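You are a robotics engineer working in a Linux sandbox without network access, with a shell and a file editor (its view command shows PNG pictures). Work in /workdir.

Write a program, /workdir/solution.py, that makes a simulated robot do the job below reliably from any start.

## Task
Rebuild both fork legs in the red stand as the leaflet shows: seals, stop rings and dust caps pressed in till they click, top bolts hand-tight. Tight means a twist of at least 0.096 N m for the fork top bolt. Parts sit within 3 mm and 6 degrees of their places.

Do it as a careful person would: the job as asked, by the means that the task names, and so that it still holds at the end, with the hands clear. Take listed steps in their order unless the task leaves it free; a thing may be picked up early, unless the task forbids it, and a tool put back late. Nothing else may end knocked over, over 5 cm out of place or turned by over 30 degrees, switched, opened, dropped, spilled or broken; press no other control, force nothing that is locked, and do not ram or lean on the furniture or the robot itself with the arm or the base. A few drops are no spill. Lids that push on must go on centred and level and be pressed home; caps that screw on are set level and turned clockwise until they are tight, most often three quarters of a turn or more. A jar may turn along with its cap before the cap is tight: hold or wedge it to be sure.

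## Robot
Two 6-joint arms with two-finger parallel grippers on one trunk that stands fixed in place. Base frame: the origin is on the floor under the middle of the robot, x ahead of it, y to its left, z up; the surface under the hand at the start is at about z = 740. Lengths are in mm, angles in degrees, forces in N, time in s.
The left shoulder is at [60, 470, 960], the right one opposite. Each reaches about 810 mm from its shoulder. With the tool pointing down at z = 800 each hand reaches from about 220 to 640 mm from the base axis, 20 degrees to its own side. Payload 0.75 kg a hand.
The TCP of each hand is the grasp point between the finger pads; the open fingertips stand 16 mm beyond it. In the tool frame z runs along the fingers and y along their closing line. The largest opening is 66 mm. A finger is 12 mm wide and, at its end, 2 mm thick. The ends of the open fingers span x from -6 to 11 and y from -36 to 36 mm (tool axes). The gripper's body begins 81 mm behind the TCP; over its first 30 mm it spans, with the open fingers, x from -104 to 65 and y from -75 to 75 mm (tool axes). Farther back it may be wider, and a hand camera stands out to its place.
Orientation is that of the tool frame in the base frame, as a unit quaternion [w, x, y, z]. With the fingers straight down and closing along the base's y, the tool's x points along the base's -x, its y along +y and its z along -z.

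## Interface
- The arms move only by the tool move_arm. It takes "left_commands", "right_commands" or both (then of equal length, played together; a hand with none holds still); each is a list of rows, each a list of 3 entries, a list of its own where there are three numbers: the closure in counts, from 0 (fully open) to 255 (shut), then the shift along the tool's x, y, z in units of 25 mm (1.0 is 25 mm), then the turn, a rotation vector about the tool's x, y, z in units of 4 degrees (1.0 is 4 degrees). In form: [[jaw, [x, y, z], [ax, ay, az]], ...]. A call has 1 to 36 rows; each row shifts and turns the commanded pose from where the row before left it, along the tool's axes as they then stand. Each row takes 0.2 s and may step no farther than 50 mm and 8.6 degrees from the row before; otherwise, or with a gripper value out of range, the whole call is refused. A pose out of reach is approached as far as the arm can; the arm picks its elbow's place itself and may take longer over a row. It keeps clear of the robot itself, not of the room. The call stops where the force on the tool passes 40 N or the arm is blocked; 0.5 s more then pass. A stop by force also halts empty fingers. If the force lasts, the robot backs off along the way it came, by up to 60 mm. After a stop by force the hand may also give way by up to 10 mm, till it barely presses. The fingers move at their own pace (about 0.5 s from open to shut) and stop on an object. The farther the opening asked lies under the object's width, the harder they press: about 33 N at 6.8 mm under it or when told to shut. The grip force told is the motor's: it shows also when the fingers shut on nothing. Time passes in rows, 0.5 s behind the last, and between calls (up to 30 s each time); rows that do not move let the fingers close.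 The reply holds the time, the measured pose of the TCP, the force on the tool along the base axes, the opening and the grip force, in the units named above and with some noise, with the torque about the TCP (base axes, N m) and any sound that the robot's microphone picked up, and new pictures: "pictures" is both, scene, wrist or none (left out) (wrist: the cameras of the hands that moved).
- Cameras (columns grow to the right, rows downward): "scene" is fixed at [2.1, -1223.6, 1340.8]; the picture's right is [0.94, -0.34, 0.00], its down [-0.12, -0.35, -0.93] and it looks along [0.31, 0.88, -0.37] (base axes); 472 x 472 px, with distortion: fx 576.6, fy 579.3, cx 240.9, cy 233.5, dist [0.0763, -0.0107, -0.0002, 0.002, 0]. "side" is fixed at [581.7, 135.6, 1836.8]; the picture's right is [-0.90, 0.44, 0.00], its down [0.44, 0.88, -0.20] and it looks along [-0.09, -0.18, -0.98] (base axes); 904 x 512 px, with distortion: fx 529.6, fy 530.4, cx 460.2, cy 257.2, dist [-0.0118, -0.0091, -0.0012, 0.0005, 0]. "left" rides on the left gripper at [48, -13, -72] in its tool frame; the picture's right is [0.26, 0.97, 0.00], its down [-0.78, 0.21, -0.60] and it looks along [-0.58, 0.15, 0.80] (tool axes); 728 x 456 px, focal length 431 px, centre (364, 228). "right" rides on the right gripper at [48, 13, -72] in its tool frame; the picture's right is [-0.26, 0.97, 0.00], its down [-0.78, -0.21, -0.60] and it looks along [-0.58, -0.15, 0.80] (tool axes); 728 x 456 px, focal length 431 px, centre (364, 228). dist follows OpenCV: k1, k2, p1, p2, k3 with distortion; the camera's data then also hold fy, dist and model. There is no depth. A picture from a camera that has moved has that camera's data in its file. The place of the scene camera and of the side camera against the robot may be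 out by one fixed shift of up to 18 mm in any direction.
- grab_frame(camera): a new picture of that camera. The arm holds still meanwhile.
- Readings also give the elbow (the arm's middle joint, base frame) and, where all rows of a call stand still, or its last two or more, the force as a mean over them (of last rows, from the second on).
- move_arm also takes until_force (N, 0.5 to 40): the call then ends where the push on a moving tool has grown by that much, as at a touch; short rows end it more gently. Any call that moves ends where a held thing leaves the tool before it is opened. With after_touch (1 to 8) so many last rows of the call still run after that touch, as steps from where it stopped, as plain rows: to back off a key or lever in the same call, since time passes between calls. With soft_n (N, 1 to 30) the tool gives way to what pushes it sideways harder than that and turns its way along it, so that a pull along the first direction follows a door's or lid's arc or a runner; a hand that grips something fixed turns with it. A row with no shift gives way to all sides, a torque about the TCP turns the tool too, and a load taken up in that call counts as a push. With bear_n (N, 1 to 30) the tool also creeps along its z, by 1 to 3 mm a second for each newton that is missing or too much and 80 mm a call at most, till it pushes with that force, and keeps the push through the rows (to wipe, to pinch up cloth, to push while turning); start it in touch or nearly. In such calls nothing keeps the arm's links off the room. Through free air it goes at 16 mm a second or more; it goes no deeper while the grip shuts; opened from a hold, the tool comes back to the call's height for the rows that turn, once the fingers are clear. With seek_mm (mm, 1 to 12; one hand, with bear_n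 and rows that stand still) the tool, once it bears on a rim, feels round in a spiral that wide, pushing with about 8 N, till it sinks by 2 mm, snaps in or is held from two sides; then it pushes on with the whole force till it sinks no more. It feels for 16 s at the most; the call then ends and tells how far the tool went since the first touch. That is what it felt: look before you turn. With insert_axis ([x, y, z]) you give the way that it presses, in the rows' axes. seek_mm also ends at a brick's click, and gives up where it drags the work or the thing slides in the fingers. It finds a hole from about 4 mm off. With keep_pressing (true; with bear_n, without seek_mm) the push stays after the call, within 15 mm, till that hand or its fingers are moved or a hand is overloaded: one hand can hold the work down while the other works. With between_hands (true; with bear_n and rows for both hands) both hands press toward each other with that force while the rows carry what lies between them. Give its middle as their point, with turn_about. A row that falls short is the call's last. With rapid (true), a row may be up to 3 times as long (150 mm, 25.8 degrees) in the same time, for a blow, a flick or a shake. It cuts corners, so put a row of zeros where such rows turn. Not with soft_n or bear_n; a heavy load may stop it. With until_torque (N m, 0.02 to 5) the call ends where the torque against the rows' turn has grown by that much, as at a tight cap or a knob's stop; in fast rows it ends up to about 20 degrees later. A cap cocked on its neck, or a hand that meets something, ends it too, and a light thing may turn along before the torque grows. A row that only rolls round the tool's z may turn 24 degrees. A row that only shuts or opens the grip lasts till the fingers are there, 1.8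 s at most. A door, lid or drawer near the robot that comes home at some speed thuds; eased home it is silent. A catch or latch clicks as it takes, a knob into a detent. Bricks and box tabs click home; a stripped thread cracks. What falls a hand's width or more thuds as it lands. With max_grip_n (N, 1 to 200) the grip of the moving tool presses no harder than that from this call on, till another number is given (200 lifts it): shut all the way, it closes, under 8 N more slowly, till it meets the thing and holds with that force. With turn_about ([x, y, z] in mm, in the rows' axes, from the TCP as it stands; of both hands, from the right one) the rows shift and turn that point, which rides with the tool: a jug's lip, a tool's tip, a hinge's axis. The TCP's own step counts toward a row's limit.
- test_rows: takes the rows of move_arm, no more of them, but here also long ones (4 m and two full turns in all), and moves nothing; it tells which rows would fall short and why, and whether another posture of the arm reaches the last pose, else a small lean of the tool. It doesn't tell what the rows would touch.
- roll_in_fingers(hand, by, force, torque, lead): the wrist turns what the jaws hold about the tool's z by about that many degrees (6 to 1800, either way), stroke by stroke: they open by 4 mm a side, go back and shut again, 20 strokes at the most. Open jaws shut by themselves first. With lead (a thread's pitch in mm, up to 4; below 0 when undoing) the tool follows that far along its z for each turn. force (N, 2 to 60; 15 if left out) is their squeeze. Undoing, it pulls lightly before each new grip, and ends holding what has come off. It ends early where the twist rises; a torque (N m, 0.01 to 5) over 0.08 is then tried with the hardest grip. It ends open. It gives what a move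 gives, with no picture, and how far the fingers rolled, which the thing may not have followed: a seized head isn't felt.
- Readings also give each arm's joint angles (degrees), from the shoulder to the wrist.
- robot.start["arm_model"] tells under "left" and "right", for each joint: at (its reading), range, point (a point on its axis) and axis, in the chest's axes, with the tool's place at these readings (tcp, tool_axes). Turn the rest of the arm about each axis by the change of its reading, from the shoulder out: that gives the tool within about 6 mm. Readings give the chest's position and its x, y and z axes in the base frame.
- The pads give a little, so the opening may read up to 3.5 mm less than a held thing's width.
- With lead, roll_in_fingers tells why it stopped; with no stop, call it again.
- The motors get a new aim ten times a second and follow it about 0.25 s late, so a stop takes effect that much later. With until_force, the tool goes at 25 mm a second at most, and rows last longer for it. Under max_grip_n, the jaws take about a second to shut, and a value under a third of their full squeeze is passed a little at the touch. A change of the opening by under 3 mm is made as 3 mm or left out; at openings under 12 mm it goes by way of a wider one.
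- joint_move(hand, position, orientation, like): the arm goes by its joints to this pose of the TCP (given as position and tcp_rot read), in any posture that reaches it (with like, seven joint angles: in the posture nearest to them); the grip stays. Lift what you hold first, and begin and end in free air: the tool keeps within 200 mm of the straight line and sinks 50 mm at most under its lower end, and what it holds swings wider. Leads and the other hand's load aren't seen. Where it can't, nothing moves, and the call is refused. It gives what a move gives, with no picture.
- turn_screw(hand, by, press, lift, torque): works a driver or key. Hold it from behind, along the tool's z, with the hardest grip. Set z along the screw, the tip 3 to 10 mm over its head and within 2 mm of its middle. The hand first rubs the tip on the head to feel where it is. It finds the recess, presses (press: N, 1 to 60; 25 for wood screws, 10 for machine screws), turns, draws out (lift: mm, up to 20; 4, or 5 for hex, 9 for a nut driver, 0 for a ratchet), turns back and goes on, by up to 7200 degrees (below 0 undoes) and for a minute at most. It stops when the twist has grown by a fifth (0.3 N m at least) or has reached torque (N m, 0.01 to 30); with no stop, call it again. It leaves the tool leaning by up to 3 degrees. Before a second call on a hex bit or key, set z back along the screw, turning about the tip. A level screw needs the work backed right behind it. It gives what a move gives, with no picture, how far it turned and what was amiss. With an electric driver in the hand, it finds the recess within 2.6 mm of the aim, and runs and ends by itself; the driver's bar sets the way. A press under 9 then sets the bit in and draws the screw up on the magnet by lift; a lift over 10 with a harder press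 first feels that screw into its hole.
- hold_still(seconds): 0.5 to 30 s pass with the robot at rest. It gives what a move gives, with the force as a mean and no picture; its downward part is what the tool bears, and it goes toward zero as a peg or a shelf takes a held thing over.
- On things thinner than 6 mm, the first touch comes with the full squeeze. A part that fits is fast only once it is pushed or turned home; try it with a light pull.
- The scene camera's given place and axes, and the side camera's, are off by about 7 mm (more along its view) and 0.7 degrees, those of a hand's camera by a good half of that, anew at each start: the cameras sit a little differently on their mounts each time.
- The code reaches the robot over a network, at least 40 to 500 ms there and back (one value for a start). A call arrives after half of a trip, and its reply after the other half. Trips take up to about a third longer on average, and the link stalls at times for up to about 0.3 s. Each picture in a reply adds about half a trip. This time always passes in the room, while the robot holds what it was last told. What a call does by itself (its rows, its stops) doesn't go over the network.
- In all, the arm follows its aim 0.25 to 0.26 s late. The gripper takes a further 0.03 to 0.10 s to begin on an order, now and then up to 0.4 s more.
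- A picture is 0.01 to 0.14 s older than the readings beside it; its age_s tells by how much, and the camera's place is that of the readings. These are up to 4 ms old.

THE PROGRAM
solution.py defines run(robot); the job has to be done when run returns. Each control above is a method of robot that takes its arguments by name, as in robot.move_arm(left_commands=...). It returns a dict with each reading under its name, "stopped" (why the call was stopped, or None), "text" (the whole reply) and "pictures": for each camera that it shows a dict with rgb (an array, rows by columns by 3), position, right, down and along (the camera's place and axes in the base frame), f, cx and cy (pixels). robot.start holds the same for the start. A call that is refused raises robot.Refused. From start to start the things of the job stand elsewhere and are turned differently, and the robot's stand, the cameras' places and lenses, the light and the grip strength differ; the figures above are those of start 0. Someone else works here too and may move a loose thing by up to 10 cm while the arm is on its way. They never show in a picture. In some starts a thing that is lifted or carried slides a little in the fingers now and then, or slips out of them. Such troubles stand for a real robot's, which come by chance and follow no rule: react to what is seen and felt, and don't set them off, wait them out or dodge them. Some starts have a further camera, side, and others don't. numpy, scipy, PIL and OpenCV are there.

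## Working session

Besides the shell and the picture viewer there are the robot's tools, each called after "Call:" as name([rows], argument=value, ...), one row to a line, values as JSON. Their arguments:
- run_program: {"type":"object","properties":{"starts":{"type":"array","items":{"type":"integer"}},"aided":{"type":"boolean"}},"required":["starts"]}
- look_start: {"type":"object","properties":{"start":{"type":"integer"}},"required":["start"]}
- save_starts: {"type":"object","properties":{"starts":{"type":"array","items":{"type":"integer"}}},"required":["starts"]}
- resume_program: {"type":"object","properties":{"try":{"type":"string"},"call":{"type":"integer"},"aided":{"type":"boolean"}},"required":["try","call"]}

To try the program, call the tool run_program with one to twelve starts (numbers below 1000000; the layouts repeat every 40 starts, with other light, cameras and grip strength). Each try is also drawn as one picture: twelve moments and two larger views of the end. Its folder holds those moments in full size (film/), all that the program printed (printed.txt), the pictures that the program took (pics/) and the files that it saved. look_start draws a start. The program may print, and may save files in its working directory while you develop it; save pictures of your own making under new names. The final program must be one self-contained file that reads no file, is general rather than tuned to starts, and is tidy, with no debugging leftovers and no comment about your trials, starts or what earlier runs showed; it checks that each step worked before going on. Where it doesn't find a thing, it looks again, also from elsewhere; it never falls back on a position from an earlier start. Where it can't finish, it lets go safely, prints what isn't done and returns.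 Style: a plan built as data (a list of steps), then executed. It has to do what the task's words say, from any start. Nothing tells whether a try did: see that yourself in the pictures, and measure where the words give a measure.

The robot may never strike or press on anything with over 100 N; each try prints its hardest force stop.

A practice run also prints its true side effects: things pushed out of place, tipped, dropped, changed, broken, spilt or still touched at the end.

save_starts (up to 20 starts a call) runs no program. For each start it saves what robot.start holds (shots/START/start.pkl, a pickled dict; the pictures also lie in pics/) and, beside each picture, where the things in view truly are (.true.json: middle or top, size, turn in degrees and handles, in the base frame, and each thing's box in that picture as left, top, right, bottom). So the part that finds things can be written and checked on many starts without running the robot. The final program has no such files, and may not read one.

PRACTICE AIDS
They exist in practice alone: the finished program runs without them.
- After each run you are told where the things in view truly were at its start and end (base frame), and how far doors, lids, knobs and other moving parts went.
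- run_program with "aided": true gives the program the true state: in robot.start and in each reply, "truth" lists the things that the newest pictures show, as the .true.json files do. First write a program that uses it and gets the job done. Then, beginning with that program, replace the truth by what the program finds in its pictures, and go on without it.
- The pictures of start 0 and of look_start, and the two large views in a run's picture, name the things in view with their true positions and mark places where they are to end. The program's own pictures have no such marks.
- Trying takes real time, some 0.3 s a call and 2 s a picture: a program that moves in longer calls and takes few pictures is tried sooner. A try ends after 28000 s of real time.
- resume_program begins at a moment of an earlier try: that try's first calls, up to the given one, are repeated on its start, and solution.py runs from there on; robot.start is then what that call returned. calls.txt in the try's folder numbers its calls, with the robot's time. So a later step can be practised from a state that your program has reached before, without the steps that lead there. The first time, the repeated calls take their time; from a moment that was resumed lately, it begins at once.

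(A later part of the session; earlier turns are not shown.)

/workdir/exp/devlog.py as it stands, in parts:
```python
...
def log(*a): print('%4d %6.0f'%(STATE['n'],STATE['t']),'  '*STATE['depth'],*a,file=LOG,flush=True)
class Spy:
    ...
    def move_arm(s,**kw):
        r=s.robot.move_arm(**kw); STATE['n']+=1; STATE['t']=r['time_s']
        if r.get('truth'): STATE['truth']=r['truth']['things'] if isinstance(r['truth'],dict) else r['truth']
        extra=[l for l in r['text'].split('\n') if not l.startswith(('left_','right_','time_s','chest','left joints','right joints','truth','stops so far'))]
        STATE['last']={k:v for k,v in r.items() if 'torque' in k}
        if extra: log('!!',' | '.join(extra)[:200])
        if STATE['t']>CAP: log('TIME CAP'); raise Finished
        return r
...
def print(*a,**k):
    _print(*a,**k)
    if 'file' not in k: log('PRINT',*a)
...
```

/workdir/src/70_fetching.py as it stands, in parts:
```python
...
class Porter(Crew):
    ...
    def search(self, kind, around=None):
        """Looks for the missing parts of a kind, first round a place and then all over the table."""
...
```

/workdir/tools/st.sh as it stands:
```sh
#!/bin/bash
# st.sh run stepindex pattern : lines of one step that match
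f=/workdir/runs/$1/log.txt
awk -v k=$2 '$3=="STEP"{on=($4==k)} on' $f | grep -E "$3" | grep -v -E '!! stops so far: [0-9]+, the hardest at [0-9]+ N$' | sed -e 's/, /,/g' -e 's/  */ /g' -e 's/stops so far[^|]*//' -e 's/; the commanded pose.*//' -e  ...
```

Call:
run_program(starts=[130,142,149,124,121,128,131,133,136,138], aided=true)

```text
start 130: the program crashed; ended at 873 s after 271 calls; force stops 2, the hardest at 40 N; side effects: fork tube is still touched; picture: runs/055_start130/film.png
truly, at the start (base frame, mm): backing washer middle [477.0, 85.0, 764.0], turned -90.0 degrees; chrome fork tube middle [714.0, 175.0, 768.0], turned 0.0 degrees; damper rod middle [544.0, 130.0, 761.0], turned 0.0 degrees; short fork spring middle [654.0, 150.0, 764.0], turned 0.0 degrees; spring spacer middle [626.0, 285.0, 762.0], turned 176.0 degrees; backing washer middle [477.0, -185.0, 764.0], turned -90.0 degrees; chrome fork tube middle [714.0, -275.0, 768.0], turned -180.0 degrees; damper rod middle [544.0, -230.0, 761.0], turned 180.0 degrees; short fork spring middle [654.0, -250.0, 764.0], turned 180.0 degrees; spring spacer middle [407.0, -269.0, 750.0], turned 92.0 degrees; fork oil seal middle [431.0, 140.0, 751.0], turned 75.0 degrees; wire stop ring middle [477.0, 220.0, 764.0], turned -90.0 degrees; fork dust cap middle [456.0, 305.0, 757.0], turned 61.0 degrees; fork top bolt middle [562.0, 299.0, 761.0], turned 95.0 degrees; fork oil seal middle [593.0, -215.0, 754.0], turned 36.0 degrees; wire stop ring middle [477.0, -320.0, 764.0], turned -90.0 degrees
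truly, at the end (base frame, mm): backing washer middle [477.0, 85.0, 764.0], turned -90.0 degrees; chrome fork tube middle [742.0, 161.0, 825.0], turned 141.0 degrees; damper rod middle [544.0, 130.0, 761.0], turned 0.0 degrees; short fork spring middle [654.0, 150.0, 764.0], turned 0.0 degrees; spring spacer middle [626.0, 285.0, 762.0], turned 176.0 degrees; backing washer middle [477.0, -185.0, 764.0], turned -90.0 degrees; chrome fork tube middle [615.0, -110.0, 936.0], turned -37.0 degrees; damper rod middle [544.0, -230.0, 761.0], turned 180.0 degrees; short fork spring middle [654.0, -250.0, 764.0], turned -180.0 degrees; spring spacer middle [407.0, -269.0, 750.0], turned 92.0 degrees; fork oil seal middle [431.0, 140.0, 751.0], turned 75.0 degrees; wire stop ring middle [477.0, 220.0, 764.0], turned -90.0 degrees; fork dust cap middle [456.0, 305.0, 757.0], turned 61.0 degrees; fork top bolt middle [562.0, 299.0, 761.0], turned 95.0 degrees; fork oil seal middle [593.0, -215.0, 754.0], turned 36.0 degrees; wire stop ring middle [477.0, -320.0, 764.0], turned -90.0 degrees
ube and pressed home: the right hand cannot reach the dust cap on the tube
right leg, dust cap over the tube and pressed home: the right hand cannot reach the dust cap on the tube
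right leg, dust cap over the tube and pressed home: the right hand cannot reach the dust cap on the tube
right leg, dust cap over the tube and pressed home: the right hand cannot reach the dust cap on the tube
right leg, dust cap over the tube and pressed home: the right hand cannot reach the dust cap on the tube
Traceback (most recent call last):
  File "solution.py", line 2787, in run
    try: _run(spy)
         ~~~~^^^^^
  File "solution.py", line 2639, in run
    elif not attempt(mechanic, step.words, step.actions, step.leg, step.kind):
             ~~~~~~~^^^^^^^^^^^^^^^^^^^^^^^^^^^^^^^^^^^^^^^^^^^^^^^^^^^^^^^^^
  File "solution.py", line 2769, in attempt
    log('STEP',index,*step); r=_attempt(m,words,actions,*step); log('DONE' if r else 'FAILED',index,*step); return r
                               ~~~~~~~~^^^^^^^^^^^^^^^^^^^^^^^
  File "solution.py", line 2604, in attempt
    action(mechanic, *arguments)
    ~~~~~~^^^^^^^^^^^^^^^^^^^^^^
  File "solution.py", line 2182, in put_in
    self.fetch(arm, kind, LEG[hand] + Z * (SHAPES[SEATS[kind].mouth].top + 5 - SHAPES[kind].bottom))
    ~~~~~~~~~~^^^^^^^^^^^^^^^^^^^^^^^^^^^^^^^^^^^^^^^^^^^^^^^^^^^^^^^^^^^^^^^^^^^^^^^^^^^^^^^^^^^^^^
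  File "solution.py", line 1958, in fetch
    if not self.take(arm, part, wish):
           ~~~~~~~~~^^^^^^^^^^^^^^^^^
  File "solution.py", line 2693, in g
    try: r=f(*a,**k)
           ~^^^^^^^^
  File "solution.py", line 1802, in take
    arm.rise(45)
    ~~~~~~~~^^^^
  File "solution.py", line 2693, in g
    try: r=f(*a,**k)
           ~^^^^^^^^
  File "solution.py", line 703, in rise
    self.fold_in()
    ~~~~~~~~~~~~^^
  File "solution.py", line 2693, in g
    try: r=f(*a,**k)
           ~^^^^^^^^
  File "solution.py", line 715, in fold_in
    if self.advance(self.q, goal, lambda q: 12) is goal:
       ~~~~~~~~~~~~^^^^^^^^^^^^^^^^^^^^^^^^^^^^
  File "solution.py", line 483, in advance
    path = np.linspace(a, b, int(np.abs(b - a) @ SWEEP / 1.6) + 3)
                             ~~~^^^^^^^^^^^^^^^^^^^^^^^^^^^^^
TypeError: only length-1 arrays can be converted to Python scalars

start 142: the program ran to its end; ended at 1305 s after 555 calls; force stops 0; side effects: none; picture: runs/055_start142/film.png
truly, at the start (base frame, mm): backing washer middle [477.0, 85.0, 764.0], turned -90.0 degrees; chrome fork tube middle [714.0, 175.0, 768.0], turned 0.0 degrees; damper rod middle [544.0, 130.0, 761.0], turned 0.0 degrees; short fork spring middle [654.0, 150.0, 764.0], turned 0.0 degrees; spring spacer middle [576.0, 248.0, 762.0], turned -78.0 degrees; backing washer middle [477.0, -185.0, 764.0], turned -90.0 degrees; chrome fork tube middle [714.0, -275.0, 768.0], turned -180.0 degrees; damper rod middle [544.0, -230.0, 761.0], turned 180.0 degrees; short fork spring middle [654.0, -250.0, 764.0], turned 180.0 degrees; spring spacer middle [425.0, -426.0, 753.0], turned -172.0 degrees; fork oil seal middle [479.0, -125.0, 754.0], turned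 -131.0 degrees; wire stop ring middle [477.0, 220.0, 764.0], turned -90.0 degrees; fork dust cap middle [487.0, 22.0, 757.0], turned 118.0 degrees; fork top bolt middle [627.0, 243.0, 761.0], turned 14.0 degrees; fork oil seal middle [599.0, -255.0, 754.0], turned 145.0 degrees; wire stop ring middle [477.0, -320.0, 764.0], turned -90.0 degrees
truly, at the end (base frame, mm): backing washer middle [477.0, 85.0, 764.0], turned -90.0 degrees; chrome fork tube middle [714.0, 175.0, 768.0], turned 0.0 degrees; damper rod middle [544.0, 130.0, 761.0], turned 0.0 degrees; short fork spring middle [654.0, 150.0, 764.0], turned 0.0 degrees; spring spacer middle [576.0, 248.0, 762.0], turned -78.0 degrees; backing washer middle [477.0, -185.0, 764.0], turned -90.0 degrees; chrome fork tube middle [615.0, -110.0, 936.0], turned 21.0 degrees; damper rod middle [544.0, -230.0, 761.0], turned 180.0 degrees; short fork spring middle [654.0, -250.0, 764.0], turned -180.0 degrees; spring spacer middle [425.0, -426.0, 753.0], turned -172.0 degrees; fork oil seal middle [479.0, -125.0, 754.0], turned -131.0 degrees; wire stop ring middle [477.0, 220.0, 764.0], turned -90.0 degrees; fork dust cap middle [487.0, 22.0, 757.0], turned 118.0 degrees; fork top bolt middle [627.0, 243.0, 761.0], turned 14.0 degrees; fork oil seal middle [599.0, -255.0, 754.0], turned 145.0 degrees; wire stop ring middle [477.0, -320.0, 764.0], turned -90.0 degrees
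right leg, dust cap over the tube and pressed home: the cap does not go into its mouth
right leg, dust cap over the tube and pressed home: the cap does not go into its mouth
right leg, dust cap over the tube and pressed home: the cap does not go into its mouth
right leg, dust cap over the tube and pressed home: the cap does not go into its mouth

start 149: the program ran to its end; ended at 1302 s after 480 calls; force stops 0; side effects: fork wiper is still touched; picture: runs/055_start149/film.png
truly, at the start (base frame, mm): backing washer middle [427.0, 35.0, 764.0], turned -90.0 degrees; chrome fork tube middle [664.0, 125.0, 768.0], turned 0.0 degrees; damper rod middle [494.0, 80.0, 761.0], turned 0.0 degrees; short fork spring middle [604.0, 100.0, 764.0], turned 0.0 degrees; spring spacer middle [470.0, -25.0, 762.0], turned -87.0 degrees; backing washer middle [427.0, -235.0, 764.0], turned -90.0 degrees; chrome fork tube middle [664.0, -325.0, 768.0], turned -180.0 degrees; damper rod middle [494.0, -280.0, 761.0], turned 180.0 degrees; short fork spring middle [604.0, -300.0, 764.0], turned -180.0 degrees; spring spacer middle [563.0, -359.0, 762.0], turned 64.0 degrees; fork oil seal middle [551.0, 75.0, 754.0], turned -161.0 degrees; wire stop ring middle [427.0, 170.0, 764.0], turned -90.0 degrees; fork dust cap middle [423.0, 248.0, 757.0], turned -54.0 degrees; fork top bolt middle [476.0, 175.0, 761.0], turned 86.0 degrees; fork oil seal middle [381.0, -323.0, 751.0], turned -28.0 degrees; wire stop ring middle [427.0, -370.0, 764.0], turned -90.0 degrees
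truly, at the end (base frame, mm): backing washer middle [427.0, 35.0, 764.0], turned -90.0 degrees; chrome fork tube middle [664.0, 125.0, 768.0], turned 0.0 degrees; damper rod middle [494.0, 80.0, 761.0], turned 0.0 degrees; short fork spring middle [604.0, 100.0, 764.0], turned 0.0 degrees; spring spacer middle [470.0, -25.0, 762.0], turned -87.0 degrees; backing washer middle [427.0, -235.0, 764.0], turned -90.0 degrees; chrome fork tube middle [565.0, -160.0, 936.0], turned -24.0 degrees; damper rod middle [494.0, -280.0, 761.0], turned 180.0 degrees; short fork spring middle [604.0, -300.0, 764.0], turned -180.0 degrees; spring spacer middle [563.0, -359.0, 762.0], turned 64.0 degrees; fork oil seal middle [551.0, 75.0, 754.0], turned -161.0 degrees; wire stop ring middle [427.0, 170.0, 764.0], turned -90.0 degrees; fork dust cap middle [423.0, 248.0, 757.0], turned -54.0 degrees; fork top bolt middle [476.0, 175.0, 761.0], turned 86.0 degrees; fork oil seal middle [381.0, -323.0, 751.0], turned -28.0 degrees; wire stop ring middle [427.0, -370.0, 764.0], turned -90.0 degrees
right leg, dust cap over the tube and pressed home: the cap does not go into its mouth
right leg, dust cap over the tube and pressed home: the cap is not where it was
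right leg, dust cap over the tube and pressed home: the cap does not go into its mouth

start 124: the program ran to its end; ended at 1302 s after 473 calls; force stops 1, the hardest at 40 N; side effects: fork wiper is still touched; picture: runs/055_start124/film.png
truly, at the start (base frame, mm): backing washer middle [377.0, 35.0, 764.0], turned -90.0 degrees; chrome fork tube middle [614.0, 125.0, 768.0], turned 0.0 degrees; damper rod middle [444.0, 80.0, 761.0], turned 0.0 degrees; short fork spring middle [554.0, 100.0, 764.0], turned 0.0 degrees; spring spacer middle [501.0, 224.0, 762.0], turned -155.0 degrees; backing washer middle [377.0, -235.0, 764.0], turned -90.0 degrees; chrome fork tube middle [614.0, -325.0, 768.0], turned -180.0 degrees; damper rod middle [444.0, -280.0, 761.0], turned 180.0 degrees; short fork spring middle [554.0, -300.0, 764.0], turned -180.0 degrees; spring spacer middle [327.0, -357.0, 753.0], turned -44.0 degrees; fork oil seal middle [500.0, 132.0, 754.0], turned 64.0 degrees; wire stop ring middle [377.0, 170.0, 764.0], turned -90.0 degrees; fork dust cap middle [426.0, 254.0, 757.0], turned 166.0 degrees; fork top bolt middle [561.0, 264.0, 761.0], turned -139.0 degrees; fork oil seal middle [466.0, -570.0, 745.0], turned 171.0 degrees; wire stop ring middle [377.0, -370.0, 764.0], turned -90.0 degrees
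truly, at the end (base frame, mm): backing washer middle [377.0, 35.0, 764.0], turned -90.0 degrees; chrome fork tube middle [515.0, -40.0, 936.0], turned 161.0 degrees; damper rod middle [444.0, 80.0, 761.0], turned 0.0 degrees; short fork spring middle [554.0, 100.0, 764.0], turned 0.0 degrees; spring spacer middle [501.0, 224.0, 762.0], turned -155.0 degrees; backing washer middle [377.0, -235.0, 764.0], turned -90.0 degrees; chrome fork tube middle [515.0, -160.0, 936.0], turned -24.0 degrees; damper rod middle [444.0, -280.0, 761.0], turned 180.0 degrees; short fork spring middle [554.0, -300.0, 764.0], turned 180.0 degrees; spring spacer middle [327.0, -357.0, 753.0], turned -44.0 degrees; fork oil seal middle [500.0, 132.0, 754.0], turned 63.0 degrees; wire stop ring middle [377.0, 170.0, 764.0], turned -90.0 degrees; fork dust cap middle [511.0, -44.0, 1075.0], turned 33.0 degrees; fork top bolt middle [561.0, 264.0, 761.0], turned -139.0 degrees; fork oil seal middle [466.0, -570.0, 745.0], turned 171.0 degrees; wire stop ring middle [377.0, -370.0, 764.0], turned -90.0 degrees
right leg, dust cap over the tube and pressed home: the cap does not go into its mouth

start 121: the program ran to its end; ended at 1302 s after 529 calls; force stops 0; side effects: none; picture: runs/055_start121/film.png
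truly, at the start (base frame, mm): backing washer middle [327.0, 35.0, 764.0], turned -90.0 degrees; chrome fork tube middle [564.0, 125.0, 768.0], turned 0.0 degrees; damper rod middle [394.0, 80.0, 761.0], turned 0.0 degrees; short fork spring middle [504.0, 100.0, 764.0], turned 0.0 degrees; spring spacer middle [464.0, 41.0, 762.0], turned -145.0 degrees; backing washer middle [327.0, -235.0, 764.0], turned -90.0 degrees; chrome fork tube middle [564.0, -325.0, 768.0], turned -180.0 degrees; damper rod middle [394.0, -280.0, 761.0], turned 180.0 degrees; short fork spring middle [504.0, -300.0, 764.0], turned -180.0 degrees; spring spacer middle [304.0, -325.0, 762.0], turned 12.0 degrees; fork oil seal middle [336.0, -6.0, 754.0], turned 86.0 degrees; wire stop ring middle [327.0, 170.0, 764.0], turned -90.0 degrees; fork dust cap middle [308.0, 255.0, 757.0], turned 61.0 degrees; fork top bolt middle [431.0, 99.0, 761.0], turned 78.0 degrees; fork oil seal middle [365.0, -532.0, 745.0], turned 53.0 degrees; wire stop ring middle [327.0, -370.0, 764.0], turned -90.0 degrees
truly, at the end (base frame, mm): backing washer middle [327.0, 35.0, 764.0], turned -90.0 degrees; chrome fork tube middle [465.0, -40.0, 936.0], turned 127.0 degrees; damper rod middle [394.0, 80.0, 761.0], turned 0.0 degrees; short fork spring middle [504.0, 100.0, 764.0], turned 0.0 degrees; spring spacer middle [464.0, 41.0, 762.0], turned -145.0 degrees; backing washer middle [327.0, -235.0, 764.0], turned -90.0 degrees; chrome fork tube middle [465.0, -160.0, 936.0], turned -37.0 degrees; damper rod middle [394.0, -280.0, 761.0], turned -180.0 degrees; short fork spring middle [504.0, -300.0, 764.0], turned -180.0 degrees; spring spacer middle [304.0, -325.0, 762.0], turned 12.0 degrees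; fork oil seal middle [336.0, -6.0, 754.0], turned 86.0 degrees; wire stop ring middle [327.0, 170.0, 764.0], turned -90.0 degrees; fork dust cap middle [417.0, 197.0, 757.0], turned -21.0 degrees; fork top bolt middle [431.0, 99.0, 761.0], turned 78.0 degrees; fork oil seal middle [365.0, -532.0, 745.0], turned 53.0 degrees; wire stop ring middle [327.0, -370.0, 764.0], turned -90.0 degrees
right leg, dust cap over the tube and pressed home: the cap does not go into its mouth
left leg, dust cap over the tube and pressed home: the cap does not go into its mouth
left leg, dust cap over the tube and pressed home: the left arm cannot go straight to its goal
left leg, dust cap over the tube and pressed home: the cap does not go into its mouth

start 128: the program ran to its end; ended at 1302 s after 471 calls; force stops 0; side effects: fork wiper is still touched; picture: runs/055_start128/film.png
truly, at the start (base frame, mm): backing washer middle [377.0, 85.0, 764.0], turned -90.0 degrees; chrome fork tube middle [614.0, 175.0, 768.0], turned 0.0 degrees; damper rod middle [444.0, 130.0, 761.0], turned 0.0 degrees; short fork spring middle [554.0, 150.0, 764.0], turned 0.0 degrees; spring spacer middle [588.0, 353.0, 753.0], turned -171.0 degrees; backing washer middle [377.0, -185.0, 764.0], turned -90.0 degrees; chrome fork tube middle [614.0, -275.0, 768.0], turned -180.0 degrees; damper rod middle [444.0, -230.0, 761.0], turned 180.0 degrees; short fork spring middle [554.0, -250.0, 764.0], turned 180.0 degrees; spring spacer middle [555.0, -339.0, 762.0], turned -46.0 degrees; fork oil seal middle [336.0, 207.0, 753.0], turned -51.0 degrees; wire stop ring middle [377.0, 220.0, 764.0], turned -90.0 degrees; fork dust cap middle [428.0, 293.0, 757.0],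 turned 114.0 degrees; fork top bolt middle [395.0, 136.0, 761.0], turned -133.0 degrees; fork oil seal middle [472.0, -389.0, 754.0], turned -42.0 degrees; wire stop ring middle [377.0, -320.0, 764.0], turned -90.0 degrees
truly, at the end (base frame, mm): backing washer middle [377.0, 85.0, 764.0], turned -90.0 degrees; chrome fork tube middle [515.0, 10.0, 936.0], turned 175.0 degrees; damper rod middle [444.0, 130.0, 761.0], turned 0.0 degrees; short fork spring middle [554.0, 150.0, 764.0], turned 0.0 degrees; spring spacer middle [588.0, 353.0, 753.0], turned -171.0 degrees; backing washer middle [377.0, -185.0, 764.0], turned -90.0 degrees; chrome fork tube middle [515.0, -110.0, 936.0], turned -11.0 degrees; damper rod middle [444.0, -230.0, 761.0], turned 180.0 degrees; short fork spring middle [554.0, -250.0, 764.0], turned 180.0 degrees; spring spacer middle [555.0, -339.0, 762.0], turned -46.0 degrees; fork oil seal middle [335.0, 207.0, 752.0], turned -51.0 degrees; wire stop ring middle [377.0, 220.0, 764.0], turned -90.0 degrees; fork dust cap middle [514.0, 10.0, 1081.0], turned 166.0 degrees; fork top bolt middle [395.0, 136.0, 761.0], turned -133.0 degrees; fork oil seal middle [472.0, -389.0, 754.0], turned -42.0 degrees; wire stop ring middle [377.0, -320.0, 764.0], turned -90.0 degrees
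right leg, dust cap over the tube and pressed home: the cap does not go into its mouth
right leg, dust cap over the tube and pressed home: the cap does not go into its mouth

start 131: the program ran to its end; ended at 1300 s after 533 calls; force stops 0; side effects: none; picture: runs/055_start131/film.png
truly, at the start (base frame, mm): backing washer middle [377.0, 35.0, 764.0], turned -90.0 degrees; chrome fork tube middle [614.0, 125.0, 768.0], turned 0.0 degrees; damper rod middle [444.0, 80.0, 761.0], turned 0.0 degrees; short fork spring middle [554.0, 100.0, 764.0], turned 0.0 degrees; spring spacer middle [501.0, 37.0, 762.0], turned -113.0 degrees; backing washer middle [377.0, -235.0, 764.0], turned -90.0 degrees; chrome fork tube middle [614.0, -325.0, 768.0], turned -180.0 degrees; damper rod middle [444.0, -280.0, 761.0], turned 180.0 degrees; short fork spring middle [554.0, -300.0, 764.0], turned -180.0 degrees; spring spacer middle [492.0, -369.0, 762.0], turned -52.0 degrees; fork oil seal middle [364.0, -163.0, 754.0], turned 123.0 degrees; wire stop ring middle [377.0, 170.0, 764.0], turned -90.0 degrees; fork dust cap middle [406.0, 253.0, 757.0], turned 158.0 degrees; fork top bolt middle [500.0, 202.0, 761.0], turned -161.0 degrees; fork oil seal middle [377.0, -305.0, 754.0], turned -90.0 degrees; wire stop ring middle [377.0, -370.0, 764.0], turned -90.0 degrees
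truly, at the end (base frame, mm): backing washer middle [377.0, 35.0, 764.0], turned -90.0 degrees; chrome fork tube middle [515.0, -40.0, 936.0], turned 162.0 degrees; damper rod middle [443.0, 80.0, 761.0], turned 0.0 degrees; short fork spring middle [553.0, 100.0, 764.0], turned 0.0 degrees; spring spacer middle [501.0, 37.0, 762.0], turned -113.0 degrees; backing washer middle [377.0, -235.0, 764.0], turned -90.0 degrees; chrome fork tube middle [515.0, -160.0, 936.0], turned -24.0 degrees; damper rod middle [444.0, -280.0, 761.0], turned 180.0 degrees; short fork spring middle [554.0, -300.0, 764.0], turned -180.0 degrees; spring spacer middle [492.0, -369.0, 762.0], turned -52.0 degrees; fork oil seal middle [364.0, -163.0, 754.0], turned 123.0 degrees; wire stop ring middle [377.0, 170.0, 764.0], turned -90.0 degrees; fork dust cap middle [403.0, 253.0, 757.0], turned 157.0 degrees; fork top bolt middle [500.0, 202.0, 761.0], turned -161.0 degrees; fork oil seal middle [377.0, -305.0, 754.0], turned -90.0 degrees; wire stop ring middle [377.0, -370.0, 764.0], turned -90.0 degrees
right leg, dust cap over the tube and pressed home: the cap does not go into its mouth
right leg, dust cap over the tube and pressed home: the cap does not go into its mouth
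right leg, dust cap over the tube and pressed home: the cap does not go into its mouth
left leg, dust cap over the tube and pressed home: the cap is no longer in the left hand

start 133: the program ran to its end; ended at 1304 s after 462 calls; force stops 0; side effects: fork wiper is still touched; picture: runs/055_start133/film.png
truly, at the start (base frame, mm): backing washer middle [327.0, 35.0, 764.0], turned -90.0 degrees; chrome fork tube middle [564.0, 125.0, 768.0], turned 0.0 degrees; damper rod middle [394.0, 80.0, 761.0], turned 0.0 degrees; short fork spring middle [504.0, 100.0, 764.0], turned 0.0 degrees; spring spacer middle [450.0, 118.0, 762.0], turned -9.0 degrees; backing washer middle [327.0, -235.0, 764.0], turned -90.0 degrees; chrome fork tube middle [564.0, -325.0, 768.0], turned -180.0 degrees; damper rod middle [394.0, -280.0, 761.0], turned 180.0 degrees; short fork spring middle [504.0, -300.0, 764.0], turned 180.0 degrees; spring spacer middle [458.0, -568.0, 753.0], turned -8.0 degrees; fork oil seal middle [315.0, 122.0, 754.0], turned 31.0 degrees; wire stop ring middle [327.0, 170.0, 764.0], turned -90.0 degrees; fork dust cap middle [341.0, 244.0, 757.0], turned -70.0 degrees; fork top bolt middle [448.0, 57.0, 761.0], turned -127.0 degrees; fork oil seal middle [419.0, -411.0, 754.0], turned 162.0 degrees; wire stop ring middle [327.0, -370.0, 764.0], turned -90.0 degrees
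truly, at the end (base frame, mm): backing washer middle [327.0, 35.0, 764.0], turned -90.0 degrees; chrome fork tube middle [564.0, 125.0, 768.0], turned 0.0 degrees; damper rod middle [394.0, 80.0, 761.0], turned 0.0 degrees; short fork spring middle [504.0, 100.0, 764.0], turned 0.0 degrees; spring spacer middle [450.0, 118.0, 762.0], turned -9.0 degrees; backing washer middle [327.0, -235.0, 764.0], turned -90.0 degrees; chrome fork tube middle [465.0, -160.0, 936.0], turned -32.0 degrees; damper rod middle [394.0, -280.0, 761.0], turned 180.0 degrees; short fork spring middle [504.0, -300.0, 764.0], turned -180.0 degrees; spring spacer middle [458.0, -568.0, 753.0], turned -8.0 degrees; fork oil seal middle [315.0, 122.0, 754.0], turned 31.0 degrees; wire stop ring middle [327.0, 170.0, 764.0], turned -90.0 degrees; fork dust cap middle [341.0, 244.0, 757.0], turned -70.0 degrees; fork top bolt middle [448.0, 57.0, 761.0], turned -127.0 degrees; fork oil seal middle [419.0, -411.0, 754.0], turned 162.0 degrees; wire stop ring middle [327.0, -370.0, 764.0], turned -90.0 degrees
right leg, dust cap over the tube and pressed home: the cap does not go into its mouth
right leg, dust cap over the tube and pressed home: the cap does not go into its mouth

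start 136: the program ran to its end; ended at 1300 s after 532 calls; force stops 0; side effects: fork wiper is still touched; picture: runs/055_start136/film.png
truly, at the start (base frame, mm): backing washer middle [377.0, 85.0, 764.0], turned -90.0 degrees; chrome fork tube middle [614.0, 175.0, 768.0], turned 0.0 degrees; damper rod middle [444.0, 130.0, 761.0], turned 0.0 degrees; short fork spring middle [554.0, 150.0, 764.0], turned 0.0 degrees; spring spacer middle [319.0, 28.0, 750.0], turned 93.0 degrees; backing washer middle [377.0, -185.0, 764.0], turned -90.0 degrees; chrome fork tube middle [614.0, -275.0, 768.0], turned -180.0 degrees; damper rod middle [444.0, -230.0, 761.0], turned 180.0 degrees; short fork spring middle [554.0, -250.0, 764.0], turned -180.0 degrees; spring spacer middle [557.0, -372.0, 762.0], turned -13.0 degrees; fork oil seal middle [333.0, 85.0, 752.0], turned -125.0 degrees; wire stop ring middle [377.0, 220.0, 764.0], turned -90.0 degrees; fork dust cap middle [377.0, 285.0, 757.0], turned -90.0 degrees; fork top bolt middle [440.0, 259.0, 761.0], turned 139.0 degrees; fork oil seal middle [433.0, -507.0, 745.0], turned 7.0 degrees; wire stop ring middle [377.0, -320.0, 764.0], turned -90.0 degrees
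truly, at the end (base frame, mm): backing washer middle [377.0, 85.0, 764.0], turned -90.0 degrees; chrome fork tube middle [515.0, 10.0, 936.0], turned 174.0 degrees; damper rod middle [444.0, 130.0, 761.0], turned 0.0 degrees; short fork spring middle [554.0, 150.0, 764.0], turned 0.0 degrees; spring spacer middle [319.0, 28.0, 750.0], turned 93.0 degrees; backing washer middle [377.0, -185.0, 764.0], turned -90.0 degrees; chrome fork tube middle [515.0, -110.0, 936.0], turned -9.0 degrees; damper rod middle [444.0, -230.0, 761.0], turned 180.0 degrees; short fork spring middle [554.0, -250.0, 764.0], turned -180.0 degrees; spring spacer middle [557.0, -372.0, 762.0], turned -13.0 degrees; fork oil seal middle [332.0, 85.0, 751.0], turned -125.0 degrees; wire stop ring middle [377.0, 220.0, 764.0], turned -90.0 degrees; fork dust cap middle [515.0, 8.0, 1073.0], turned -41.0 degrees; fork top bolt middle [440.0, 259.0, 761.0], turned 139.0 degrees; fork oil seal middle [433.0, -507.0, 745.0], turned 7.0 degrees; wire stop ring middle [377.0, -320.0, 764.0], turned -90.0 degrees
right leg, dust cap over the tube and pressed home: the cap does not go into its mouth
left leg, dust cap over the tube and pressed home: the cap is no longer in the left hand
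left leg, dust cap over the tube and pressed home: the cap does not go into its mouth

start 138: the program ran to its end; ended at 1302 s after 542 calls; force stops 0; side effects: none; picture: runs/055_start138/film.png
truly, at the start (base frame, mm): backing washer middle [327.0, 135.0, 764.0], turned -90.0 degrees; chrome fork tube middle [564.0, 225.0, 768.0], turned 0.0 degrees; damper rod middle [394.0, 180.0, 761.0], turned 0.0 degrees; short fork spring middle [504.0, 200.0, 764.0], turned 0.0 degrees; spring spacer middle [321.0, 208.0, 762.0], turned 143.0 degrees; backing washer middle [327.0, -135.0, 764.0], turned -90.0 degrees; chrome fork tube middle [564.0, -225.0, 768.0], turned -180.0 degrees; damper rod middle [394.0, -180.0, 761.0], turned 180.0 degrees; short fork spring middle [504.0, -200.0, 764.0], turned -180.0 degrees; spring spacer middle [447.0, -197.0, 762.0], turned 97.0 degrees; fork oil seal middle [497.0, 342.0, 754.0], turned -120.0 degrees; wire stop ring middle [327.0, 270.0, 764.0], turned -90.0 degrees; fork dust cap middle [285.0, 328.0, 756.0], turned -78.0 degrees; fork top bolt middle [345.0, 88.0, 761.0], turned -94.0 degrees; fork oil seal middle [396.0, -301.0, 754.0], turned 146.0 degrees; wire stop ring middle [327.0, -270.0, 764.0], turned -90.0 degrees
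truly, at the end (base frame, mm): backing washer middle [327.0, 135.0, 764.0], turned -90.0 degrees; chrome fork tube middle [465.0, 60.0, 936.0], turned 95.0 degrees; damper rod middle [393.0, 180.0, 761.0], turned 0.0 degrees; short fork spring middle [504.0, 200.0, 764.0], turned 0.0 degrees; spring spacer middle [321.0, 208.0, 762.0], turned 143.0 degrees; backing washer middle [327.0, -135.0, 764.0], turned -90.0 degrees; chrome fork tube middle [465.0, -60.0, 936.0], turned -7.0 degrees; damper rod middle [394.0, -180.0, 761.0], turned 180.0 degrees; short fork spring middle [504.0, -200.0, 764.0], turned -180.0 degrees; spring spacer middle [447.0, -197.0, 762.0], turned 97.0 degrees; fork oil seal middle [497.0, 342.0, 754.0], turned -120.0 degrees; wire stop ring middle [327.0, 270.0, 764.0], turned -90.0 degrees; fork dust cap middle [465.0, 60.0, 964.0], turned 116.0 degrees; fork top bolt middle [345.0, 88.0, 761.0], turned -94.0 degrees; fork oil seal middle [396.0, -301.0, 754.0], turned 146.0 degrees; wire stop ring middle [327.0, -270.0, 764.0], turned -90.0 degrees
finding the parts: the left hand's views of the tray do not agree
left leg, dust cap over the tube and pressed home: the cap does not go into its mouth
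right leg, dust cap over the tube and pressed home: the cap does not go into its mouth
```

```bash
cd /workdir; for r in 128 136 138; do echo == $r; W=170 tools/st.sh 055_start$r 4 'set_gap|< centre|enter|PRINT|heard|dip|< gauge|lower' | head -22 | cut -c1-150; done
```

```text
== 128
105  set_gap right 0.00 gap 42.6 force 2.2
112  < gauge -> True held [463.9,-59.3,1098]^[-3.2,-1.3] tip [464.4,-59.2,1089.6] TRUE far
114  < gauge -> True held [463.3,-59.6,1081]^[-0.4,-0.9] tip [463.4,-59.5,1072.5] TRUE far
121  < gauge -> True held [463.5,-60,1080.3]^[-0.6,-0.3] tip [463.5,-59.9,1071.8] TRUE far
123  < gauge -> True held [463.9,-60.5,1079.5]^[-0.6,-0.4] tip [464,-60.4,1071] TRUE far
123  < centre -> True
123  > enter (right left) 0.00
124  dip 11.49 point [465.3,-59.5,1065] gap 42.6/2 F [0,0,0] held [465.2,-59.5,1073.5]^[-0.2,-0.1]
125  dip 4 point [465.3,-59.6,1064.7] gap 42.6/2.3 F [-5,-5,-3] held [465.3,-59.7,1073.2]^[-0.2,-0.1]
126  < gauge -> True held [465.3,-60,1073.2]^[-0.3,0.6] tip [465.3,-60.1,1064.7] TRUE far
126  < enter -> False
128  < gauge -> True held [465.1,-60.4,1100.5]^[1.2,1.3] tip [464.9,-60.6,1092] TRUE far
130  < gauge -> True held [466.4,-59.1,1078.2]^[-1.5,0.7] tip [466.6,-59.2,1069.7] TRUE far
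137  < gauge -> True held [464,-61,1083.2]^[-0.6,0.6] tip [464.1,-61.1,1074.7] TRUE far
137  < centre -> True
137  > enter (right left) 0.20
138  dip 15.21 point [467.1,-59.9,1064.6] gap 42.6/1.9 F [-5,-6,-4] held [467.1,-59.7,1073.1]^[-0.2,1.3]
139  dip 4 point [467.1,-59.7,1064.3] gap 42.6/2.2 F [-7,-7,-5] held [467.1,-59.5,1072.8]^[-0.1,1.2]
140  < gauge -> True held [466,-59,1074]^[7.8,2.7,56.7] tip [464.8,-59.4,1065.6] TRUE far
140  < enter -> False
142  < gauge -> True held [466.2,-59.4,1101]^[7.7,3,56.7] tip [465,-59.8,1092.5] TRUE far
144  < gauge -> True held [464.1,-57.7,1081]^[-0.1,-0.2] tip [464.1,-57.7,1072.5] TRUE far
== 136
106  set_gap right 0.00 gap 43.4 force 1.2
111  < gauge -> True held [464.6,-56.2,1092.3]^[-0.2,0.4] tip [464.6,-56.3,1083.8] TRUE far
113  < gauge -> True held [464.6,-58.8,1076.8]^[0.8,0.7] tip [464.5,-58.9,1068.3] TRUE far
120  < gauge -> True held [462.9,-61.4,1076.7]^[2,1.2] tip [462.6,-61.6,1068.2] TRUE far
126  < gauge -> True held [464.8,-60.1,1078.6]^[0.4,0.4] tip [464.7,-60.2,1070.1] TRUE far
126  < centre -> True
126  > enter (right left) 0.00
127  dip 10.64 point [465.6,-59,1064.5] gap 41.9/2.9 F [-1,-1,-1] held [465.8,-58.9,1073]^[0.8,0.6]
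128  dip 4 point [466,-59.4,1064.5] gap 42/3.5 F [-2,-2,-3] held [466.1,-59.3,1073]^[0.7,0.7]
129  < gauge -> True held [465.9,-59.8,1073.8]^[1.9,2] tip [465.6,-60.1,1065.3] TRUE far
129  < enter -> False
131  < gauge -> True held [465.5,-60.4,1093.4]^[0.5,1.8] tip [465.4,-60.7,1084.9] TRUE far
133  < gauge -> True held [465.3,-59.5,1079]^[0.9,0.7] tip [465.1,-59.6,1070.5] TRUE far
138  < gauge -> True held [464.6,-60.4,1080.4]^[-0.1,0.1] tip [464.6,-60.4,1071.9] TRUE far
145  < gauge -> True held [465.1,-60.9,1079]^[-1,-0.2] tip [465.2,-60.9,1070.5] TRUE far
150  < gauge -> True held [464.3,-60.7,1079.3]^[-0.2,-0.3] tip [464.4,-60.7,1070.8] TRUE far
150  < centre -> True
150  > enter (right left) 0.20
151  dip 11.30 point [464.7,-58.5,1065.4] gap 42/2.9 F [-5,-5,-3] held [464.7,-58.5,1073.9]^[-0,0]
152  dip 4 point [465.1,-58.9,1065.3] gap 42/3 F [3,4,1] held [465.1,-58.9,1073.8]^[-0,-0.1]
153  < gauge -> True held [465.1,-58.9,1073.6]^[-2.9,-0.4] tip [465.5,-58.9,1065.2] TRUE far
153  < enter -> False
== 138
144  set_gap left 0.00 gap 43.2 force 1.8
150  < gauge -> True held [466.2,61.2,1093.3]^[1.5,-1.1] tip [466,61.4,1084.8] TRUE [466,61,1094] tilt 3
152  < gauge -> True held [465.3,59.7,1075.5]^[0.2,-0.8] tip [465.3,59.8,1067] TRUE [465,60,1076] tilt 1
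155  < gauge -> True held [464,60.6,1079.1]^[-0.3,-0.1] tip [464,60.6,1070.6] TRUE [464,61,1080] tilt 1
155  < centre -> True
155  > enter (left right) 0.00
156  dip 11.10 point [464.9,60.8,1064.6] gap 43.2/1.4 F [2,-2,1] held [464.9,60.7,1073.1]^[0.1,-0.5]
157  dip 4 point [464.3,61,1063.1] gap 43.2/2.2 F [2,-3,-2] held [464.3,60.9,1071.6]^[0.2,-0.6]
158  < gauge -> True held [464.4,60.7,1072.4]^[-1,3.8] tip [464.6,60.1,1063.9] TRUE [464,61,1073] tilt 3
158  < enter -> False
160  < gauge -> True held [462.2,62.5,1094.8]^[-1.5,5.5,57] tip [462.5,61.6,1086.3] TRUE [462,63,1095] tilt 5
162  < gauge -> True held [464.3,61,1085.4]^[-0.1,0.1] tip [464.3,61,1076.9] TRUE [465,61,1086] tilt 0
169  < gauge -> True held [465.7,60.5,1081]^[-0.3,0.3] tip [465.8,60.4,1072.5] TRUE [466,60,1081] tilt 0
176  < gauge -> True held [464.9,60.7,1082.1]^[-0.9,1.5] tip [465,60.5,1073.6] TRUE [465,61,1083] tilt 0
180  < gauge -> True held [463.7,61,1080.3]^[-0.7,1.3] tip [463.8,60.8,1071.8] TRUE [464,61,1081] tilt 0
180  < centre -> True
180  > enter (left right) 0.20
181  dip 12.34 point [465.4,59.8,1063.3] gap 43.2/1.8 F [2,-2,3] held [465.4,59.9,1071.8]^[-0,0.8]
182  dip 4 point [465.8,59.4,1063] gap 43.2/1.3 F [5,-4,5] held [465.8,59.5,1071.5]^[0.1,0.6]
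183  < gauge -> True held [465.5,59.6,1072.1]^[2.6,1.4] tip [465.1,59.4,1063.6] TRUE [466,60,1073] tilt 3
183  < enter -> False
185  < gauge -> True held [465,59.4,1100.1]^[2,0.2] tip [464.7,59.4,1091.6] TRUE [465,60,1100] tilt 3
```

```bash
cd /workdir; cat > tools/capent.py <<'E'
import re,sys,glob,numpy as np
for d in sorted(sum([glob.glob('/workdir/runs/%s*/log.txt'%a) for a in sys.argv[1:]],[])):
    L=open(d).read().split('\n'); kind=None; out=[]
    for i,l in enumerate(L):
        w=l.split()
        if len(w)>5 and w[2]=='STEP': kind=w[5]; hand=w[4]
        if kind=='cap' and '> enter' in l:
            dips=[];res='?';tilt=''
            for k in L[i+1:i+40]:
                m=re.search(r'dip \S+ -> \S+ point (\[.*?\]).*gap ([\d.]+)/([\d.]+)',k)
                if m: p=np.array(eval(m[1]))-[465,60 if hand=='left' else -60,1066]; dips.append((np.hypot(*p[:2]),p[2],float(m[2]),float(m[3])))
                m=re.search(r'< gauge -> \w+ held (\[.*?\])\^(\[.*?\]) tip (\[.*?\])',k)
                if m: a=eval(m[2]); p=np.array(eval(m[3]))-[465,60 if hand=='left' else -60,1066]; tilt='t%.0f e%.1f z%.1f'%(np.hypot(*a[:2]),np.hypot(*p[:2]),p[2])
                if '< enter' in k: res=k.split()[-1][0]; break
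                if 'PRINT' in k: res='X'; break
            if dips: out.append('%s%s e%.1f z%.1f %.1f/%.1f>%.1f (%s)'%(hand[0],res,dips[0][0],dips[0][1],dips[0][2],dips[0][3],dips[-1][2],tilt))
    print(d.split('/')[-2][4:],' | '.join([o for j,o in enumerate(out) if o[1]!='F' or j<2]),'[%d]'%len(out))
E
python3 tools/capent.py 055
```

```text
start121 rF e1.1 z-2.0 41.4/3.3>41.2 (t1 e1.1 z-1.1) | rF e0.6 z-0.9 41.4/4.3>41.4 (t3 e1.1 z-0.8) | rT e1.6 z-6.0 42.9/1.6>42.9 (t2 e2.6 z-3.4) [18]
start124 rF e0.9 z-1.2 41.3/4.5>41.3 (t3 e0.4 z-1.4) | rF e0.6 z-1.5 41.3/4.3>41.3 (t1 e0.6 z-0.6) | rT e0.4 z-6.0 42.1/4.5>42.1 (t5 e0.2 z-5.0) [12]
start128 rF e0.6 z-1.0 42.6/2.0>42.6 (t1 e0.3 z-1.3) | rF e2.1 z-1.4 42.6/1.9>42.6 (t8 e0.6 z-0.4) | rT e0.5 z-3.7 42.0/3.7>42.0 (t9 e0.9 z-6.2) [14]
start130 rT e1.8 z-1.1 42.0/3.3>42.0 (t6 e0.6 z-3.4) [1]
start131 rF e1.0 z-0.5 42.8/2.3>42.8 (t4 e0.5 z-0.9) | rF e2.4 z-1.5 42.8/2.3>42.8 (t8 e0.7 z-0.9) | rT e1.0 z-4.1 42.8/1.9>42.6 (t4 e1.8 z-4.7) [16]
start133 rF e0.7 z-1.6 42.7/1.9>42.7 (t2 e0.9 z-0.7) | rF e0.8 z-1.2 42.7/2.1>42.7 (t2 e0.4 z-0.7) [14]
start136 rF e1.2 z-1.5 41.9/2.9>42.0 (t3 e0.6 z-0.7) | rF e1.5 z-0.6 42.0/2.9>42.0 (t3 e1.2 z-0.8) | rT e1.6 z-4.2 44.4/3.6>44.4 (t7 e0.9 z-7.1) | l? e1.2 z-3.0 43.3/2.1>43.3 () [17]
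start138 lF e0.8 z-1.4 43.2/1.4>43.2 (t4 e0.4 z-2.1) | lF e0.4 z-2.7 43.2/1.8>43.2 (t3 e0.6 z-2.4) | lT e1.0 z-6.8 42.4/3.3>42.4 (t1 e0.6 z-7.0) [14]
start142 rF e0.4 z0.1 41.9/4.1>41.9 (t1 e0.4 z0.4) | rF e0.4 z0.9 41.9/4.4>41.9 (t1 e1.0 z0.2) [20]
start149 rF e0.4 z-1.1 42.6/2.2>42.6 (t2 e0.4 z-0.8) | rF e0.3 z-1.1 42.6/2.2>42.6 (t3 e0.7 z-0.8) [16]
```

```bash
cd /workdir; cat > solution.py <<'E'
def run(robot):
    h='left' if robot.start['left_grasp_force']>robot.start['right_grasp_force'] else 'right'
    def show(t,r): print(t,r[h+'_finger_gap'],r[h+'_grasp_force'],r[h+'_position'],[l for l in r['text'].split('\n') if 'heard' in l])
    show('start',robot.start); z=[0,0,0]; g=robot.start[h+'_finger_gap']
    for gap in (g+3.1,g+3.1,56):
        r=robot.move_arm(**{h+'_commands':[[round(255*(1-gap/66)),z,z]]*3},pictures='wrist'); show(gap,r)
E
for r in 149 133 124 142; do grep -m2 -A3 "> enter right" runs/055_start$r/log.txt | grep "dip" | tail -2 | cut -c1-90; done; grep -n "> enter" runs/055_start149/log.txt | head
```

```text
117:  98    368    > enter (right) 0.00
194: 138    478    > enter (right left) 0.00
240: 166    533    > enter (right left) 0.20
275: 182    566    > enter (right left) 0.40
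307: 192    588    > enter (right left) 0.60
348: 209    624    > enter (right left) 0.80
414: 248    742    > enter (right left) 0.00
442: 261    768    > enter (right left) 0.20
470: 274    796    > enter (right left) 0.40
518: 309    862    > enter (right left) 0.60
```

Call:
resume_program(try="055_start128", call=124)

```text
start 128: the program ran to its end; ended at 450 s after 3 calls; force stops 0; side effects: none; picture: runs/056_start128/film.png
truly, at the start (base frame, mm): backing washer middle [377.0, 85.0, 764.0], turned -90.0 degrees; chrome fork tube middle [614.0, 175.0, 768.0], turned 0.0 degrees; damper rod middle [444.0, 130.0, 761.0], turned 0.0 degrees; short fork spring middle [554.0, 150.0, 764.0], turned 0.0 degrees; spring spacer middle [588.0, 353.0, 753.0], turned -171.0 degrees; backing washer middle [377.0, -185.0, 764.0], turned -90.0 degrees; chrome fork tube middle [614.0, -275.0, 768.0], turned -180.0 degrees; damper rod middle [444.0, -230.0, 761.0], turned 180.0 degrees; short fork spring middle [554.0, -250.0, 764.0], turned 180.0 degrees; spring spacer middle [555.0, -339.0, 762.0], turned -46.0 degrees; fork oil seal middle [336.0, 207.0, 753.0], turned -51.0 degrees; wire stop ring middle [377.0, 220.0, 764.0], turned -90.0 degrees; fork dust cap middle [428.0, 293.0, 757.0], turned 114.0 degrees; fork top bolt middle [395.0, 136.0, 761.0], turned -133.0 degrees; fork oil seal middle [472.0, -389.0, 754.0], turned -42.0 degrees; wire stop ring middle [377.0, -320.0, 764.0], turned -90.0 degrees
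truly, at the end (base frame, mm): backing washer middle [377.0, 85.0, 764.0], turned -90.0 degrees; chrome fork tube middle [614.0, 175.0, 768.0], turned 0.0 degrees; damper rod middle [444.0, 130.0, 761.0], turned 0.0 degrees; short fork spring middle [554.0, 150.0, 764.0], turned 0.0 degrees; spring spacer middle [588.0, 353.0, 753.0], turned -171.0 degrees; backing washer middle [377.0, -185.0, 764.0], turned -90.0 degrees; chrome fork tube middle [515.0, -110.0, 936.0], turned -11.0 degrees; damper rod middle [444.0, -230.0, 761.0], turned 180.0 degrees; short fork spring middle [554.0, -250.0, 764.0], turned -180.0 degrees; spring spacer middle [555.0, -339.0, 762.0], turned -46.0 degrees; fork oil seal middle [336.0, 207.0, 753.0], turned -51.0 degrees; wire stop ring middle [377.0, 220.0, 764.0], turned -90.0 degrees; fork dust cap middle [428.0, 293.0, 757.0], turned 114.0 degrees; fork top bolt middle [395.0, 136.0, 761.0], turned -133.0 degrees; fork oil seal middle [472.0, -389.0, 754.0], turned -42.0 degrees; wire stop ring middle [377.0, -320.0, 764.0], turned -90.0 degrees
start 42.6 1.5 [510.5, -108.6, 1088.4] []
45.7 45.6 0.0 [510.4, -108.6, 1088.3] []
45.7 45.6 0.0 [510.4, -108.6, 1088.1] []
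56 55.7 0.2 [509.8, -108.8, 1087.9] []
```

```bash
cd /workdir; ls runs/056_start128/pics | tail -4; cat > tools/strip.py <<'E'
import sys,glob,cv2,numpy as np
f=sorted(sum([glob.glob('/workdir/runs/%s/pics/*.png'%a) for a in sys.argv[1:]],[]))
f=[x for x in f if 'scene' not in x and 'side' not in x and not x.split('/')[-1].startswith('000')][-8:]
im=[cv2.resize(cv2.imread(x)[60:400,130:600],None,fx=.7,fy=.7) for x in f]
while len(im)%4: im.append(im[0]*0)
cv2.imwrite('/workdir/view/a.png',np.vstack([np.hstack(im[i:i+4]) for i in range(0,len(im),4)])); print(f)
E
python3 tools/strip.py 056_start128
```

```text
162_right.json
162_right.png
164_right.json
164_right.png
['/workdir/runs/056_start128/pics/161_right.png', '/workdir/runs/056_start128/pics/162_right.png', '/workdir/runs/056_start128/pics/164_right.png']
```

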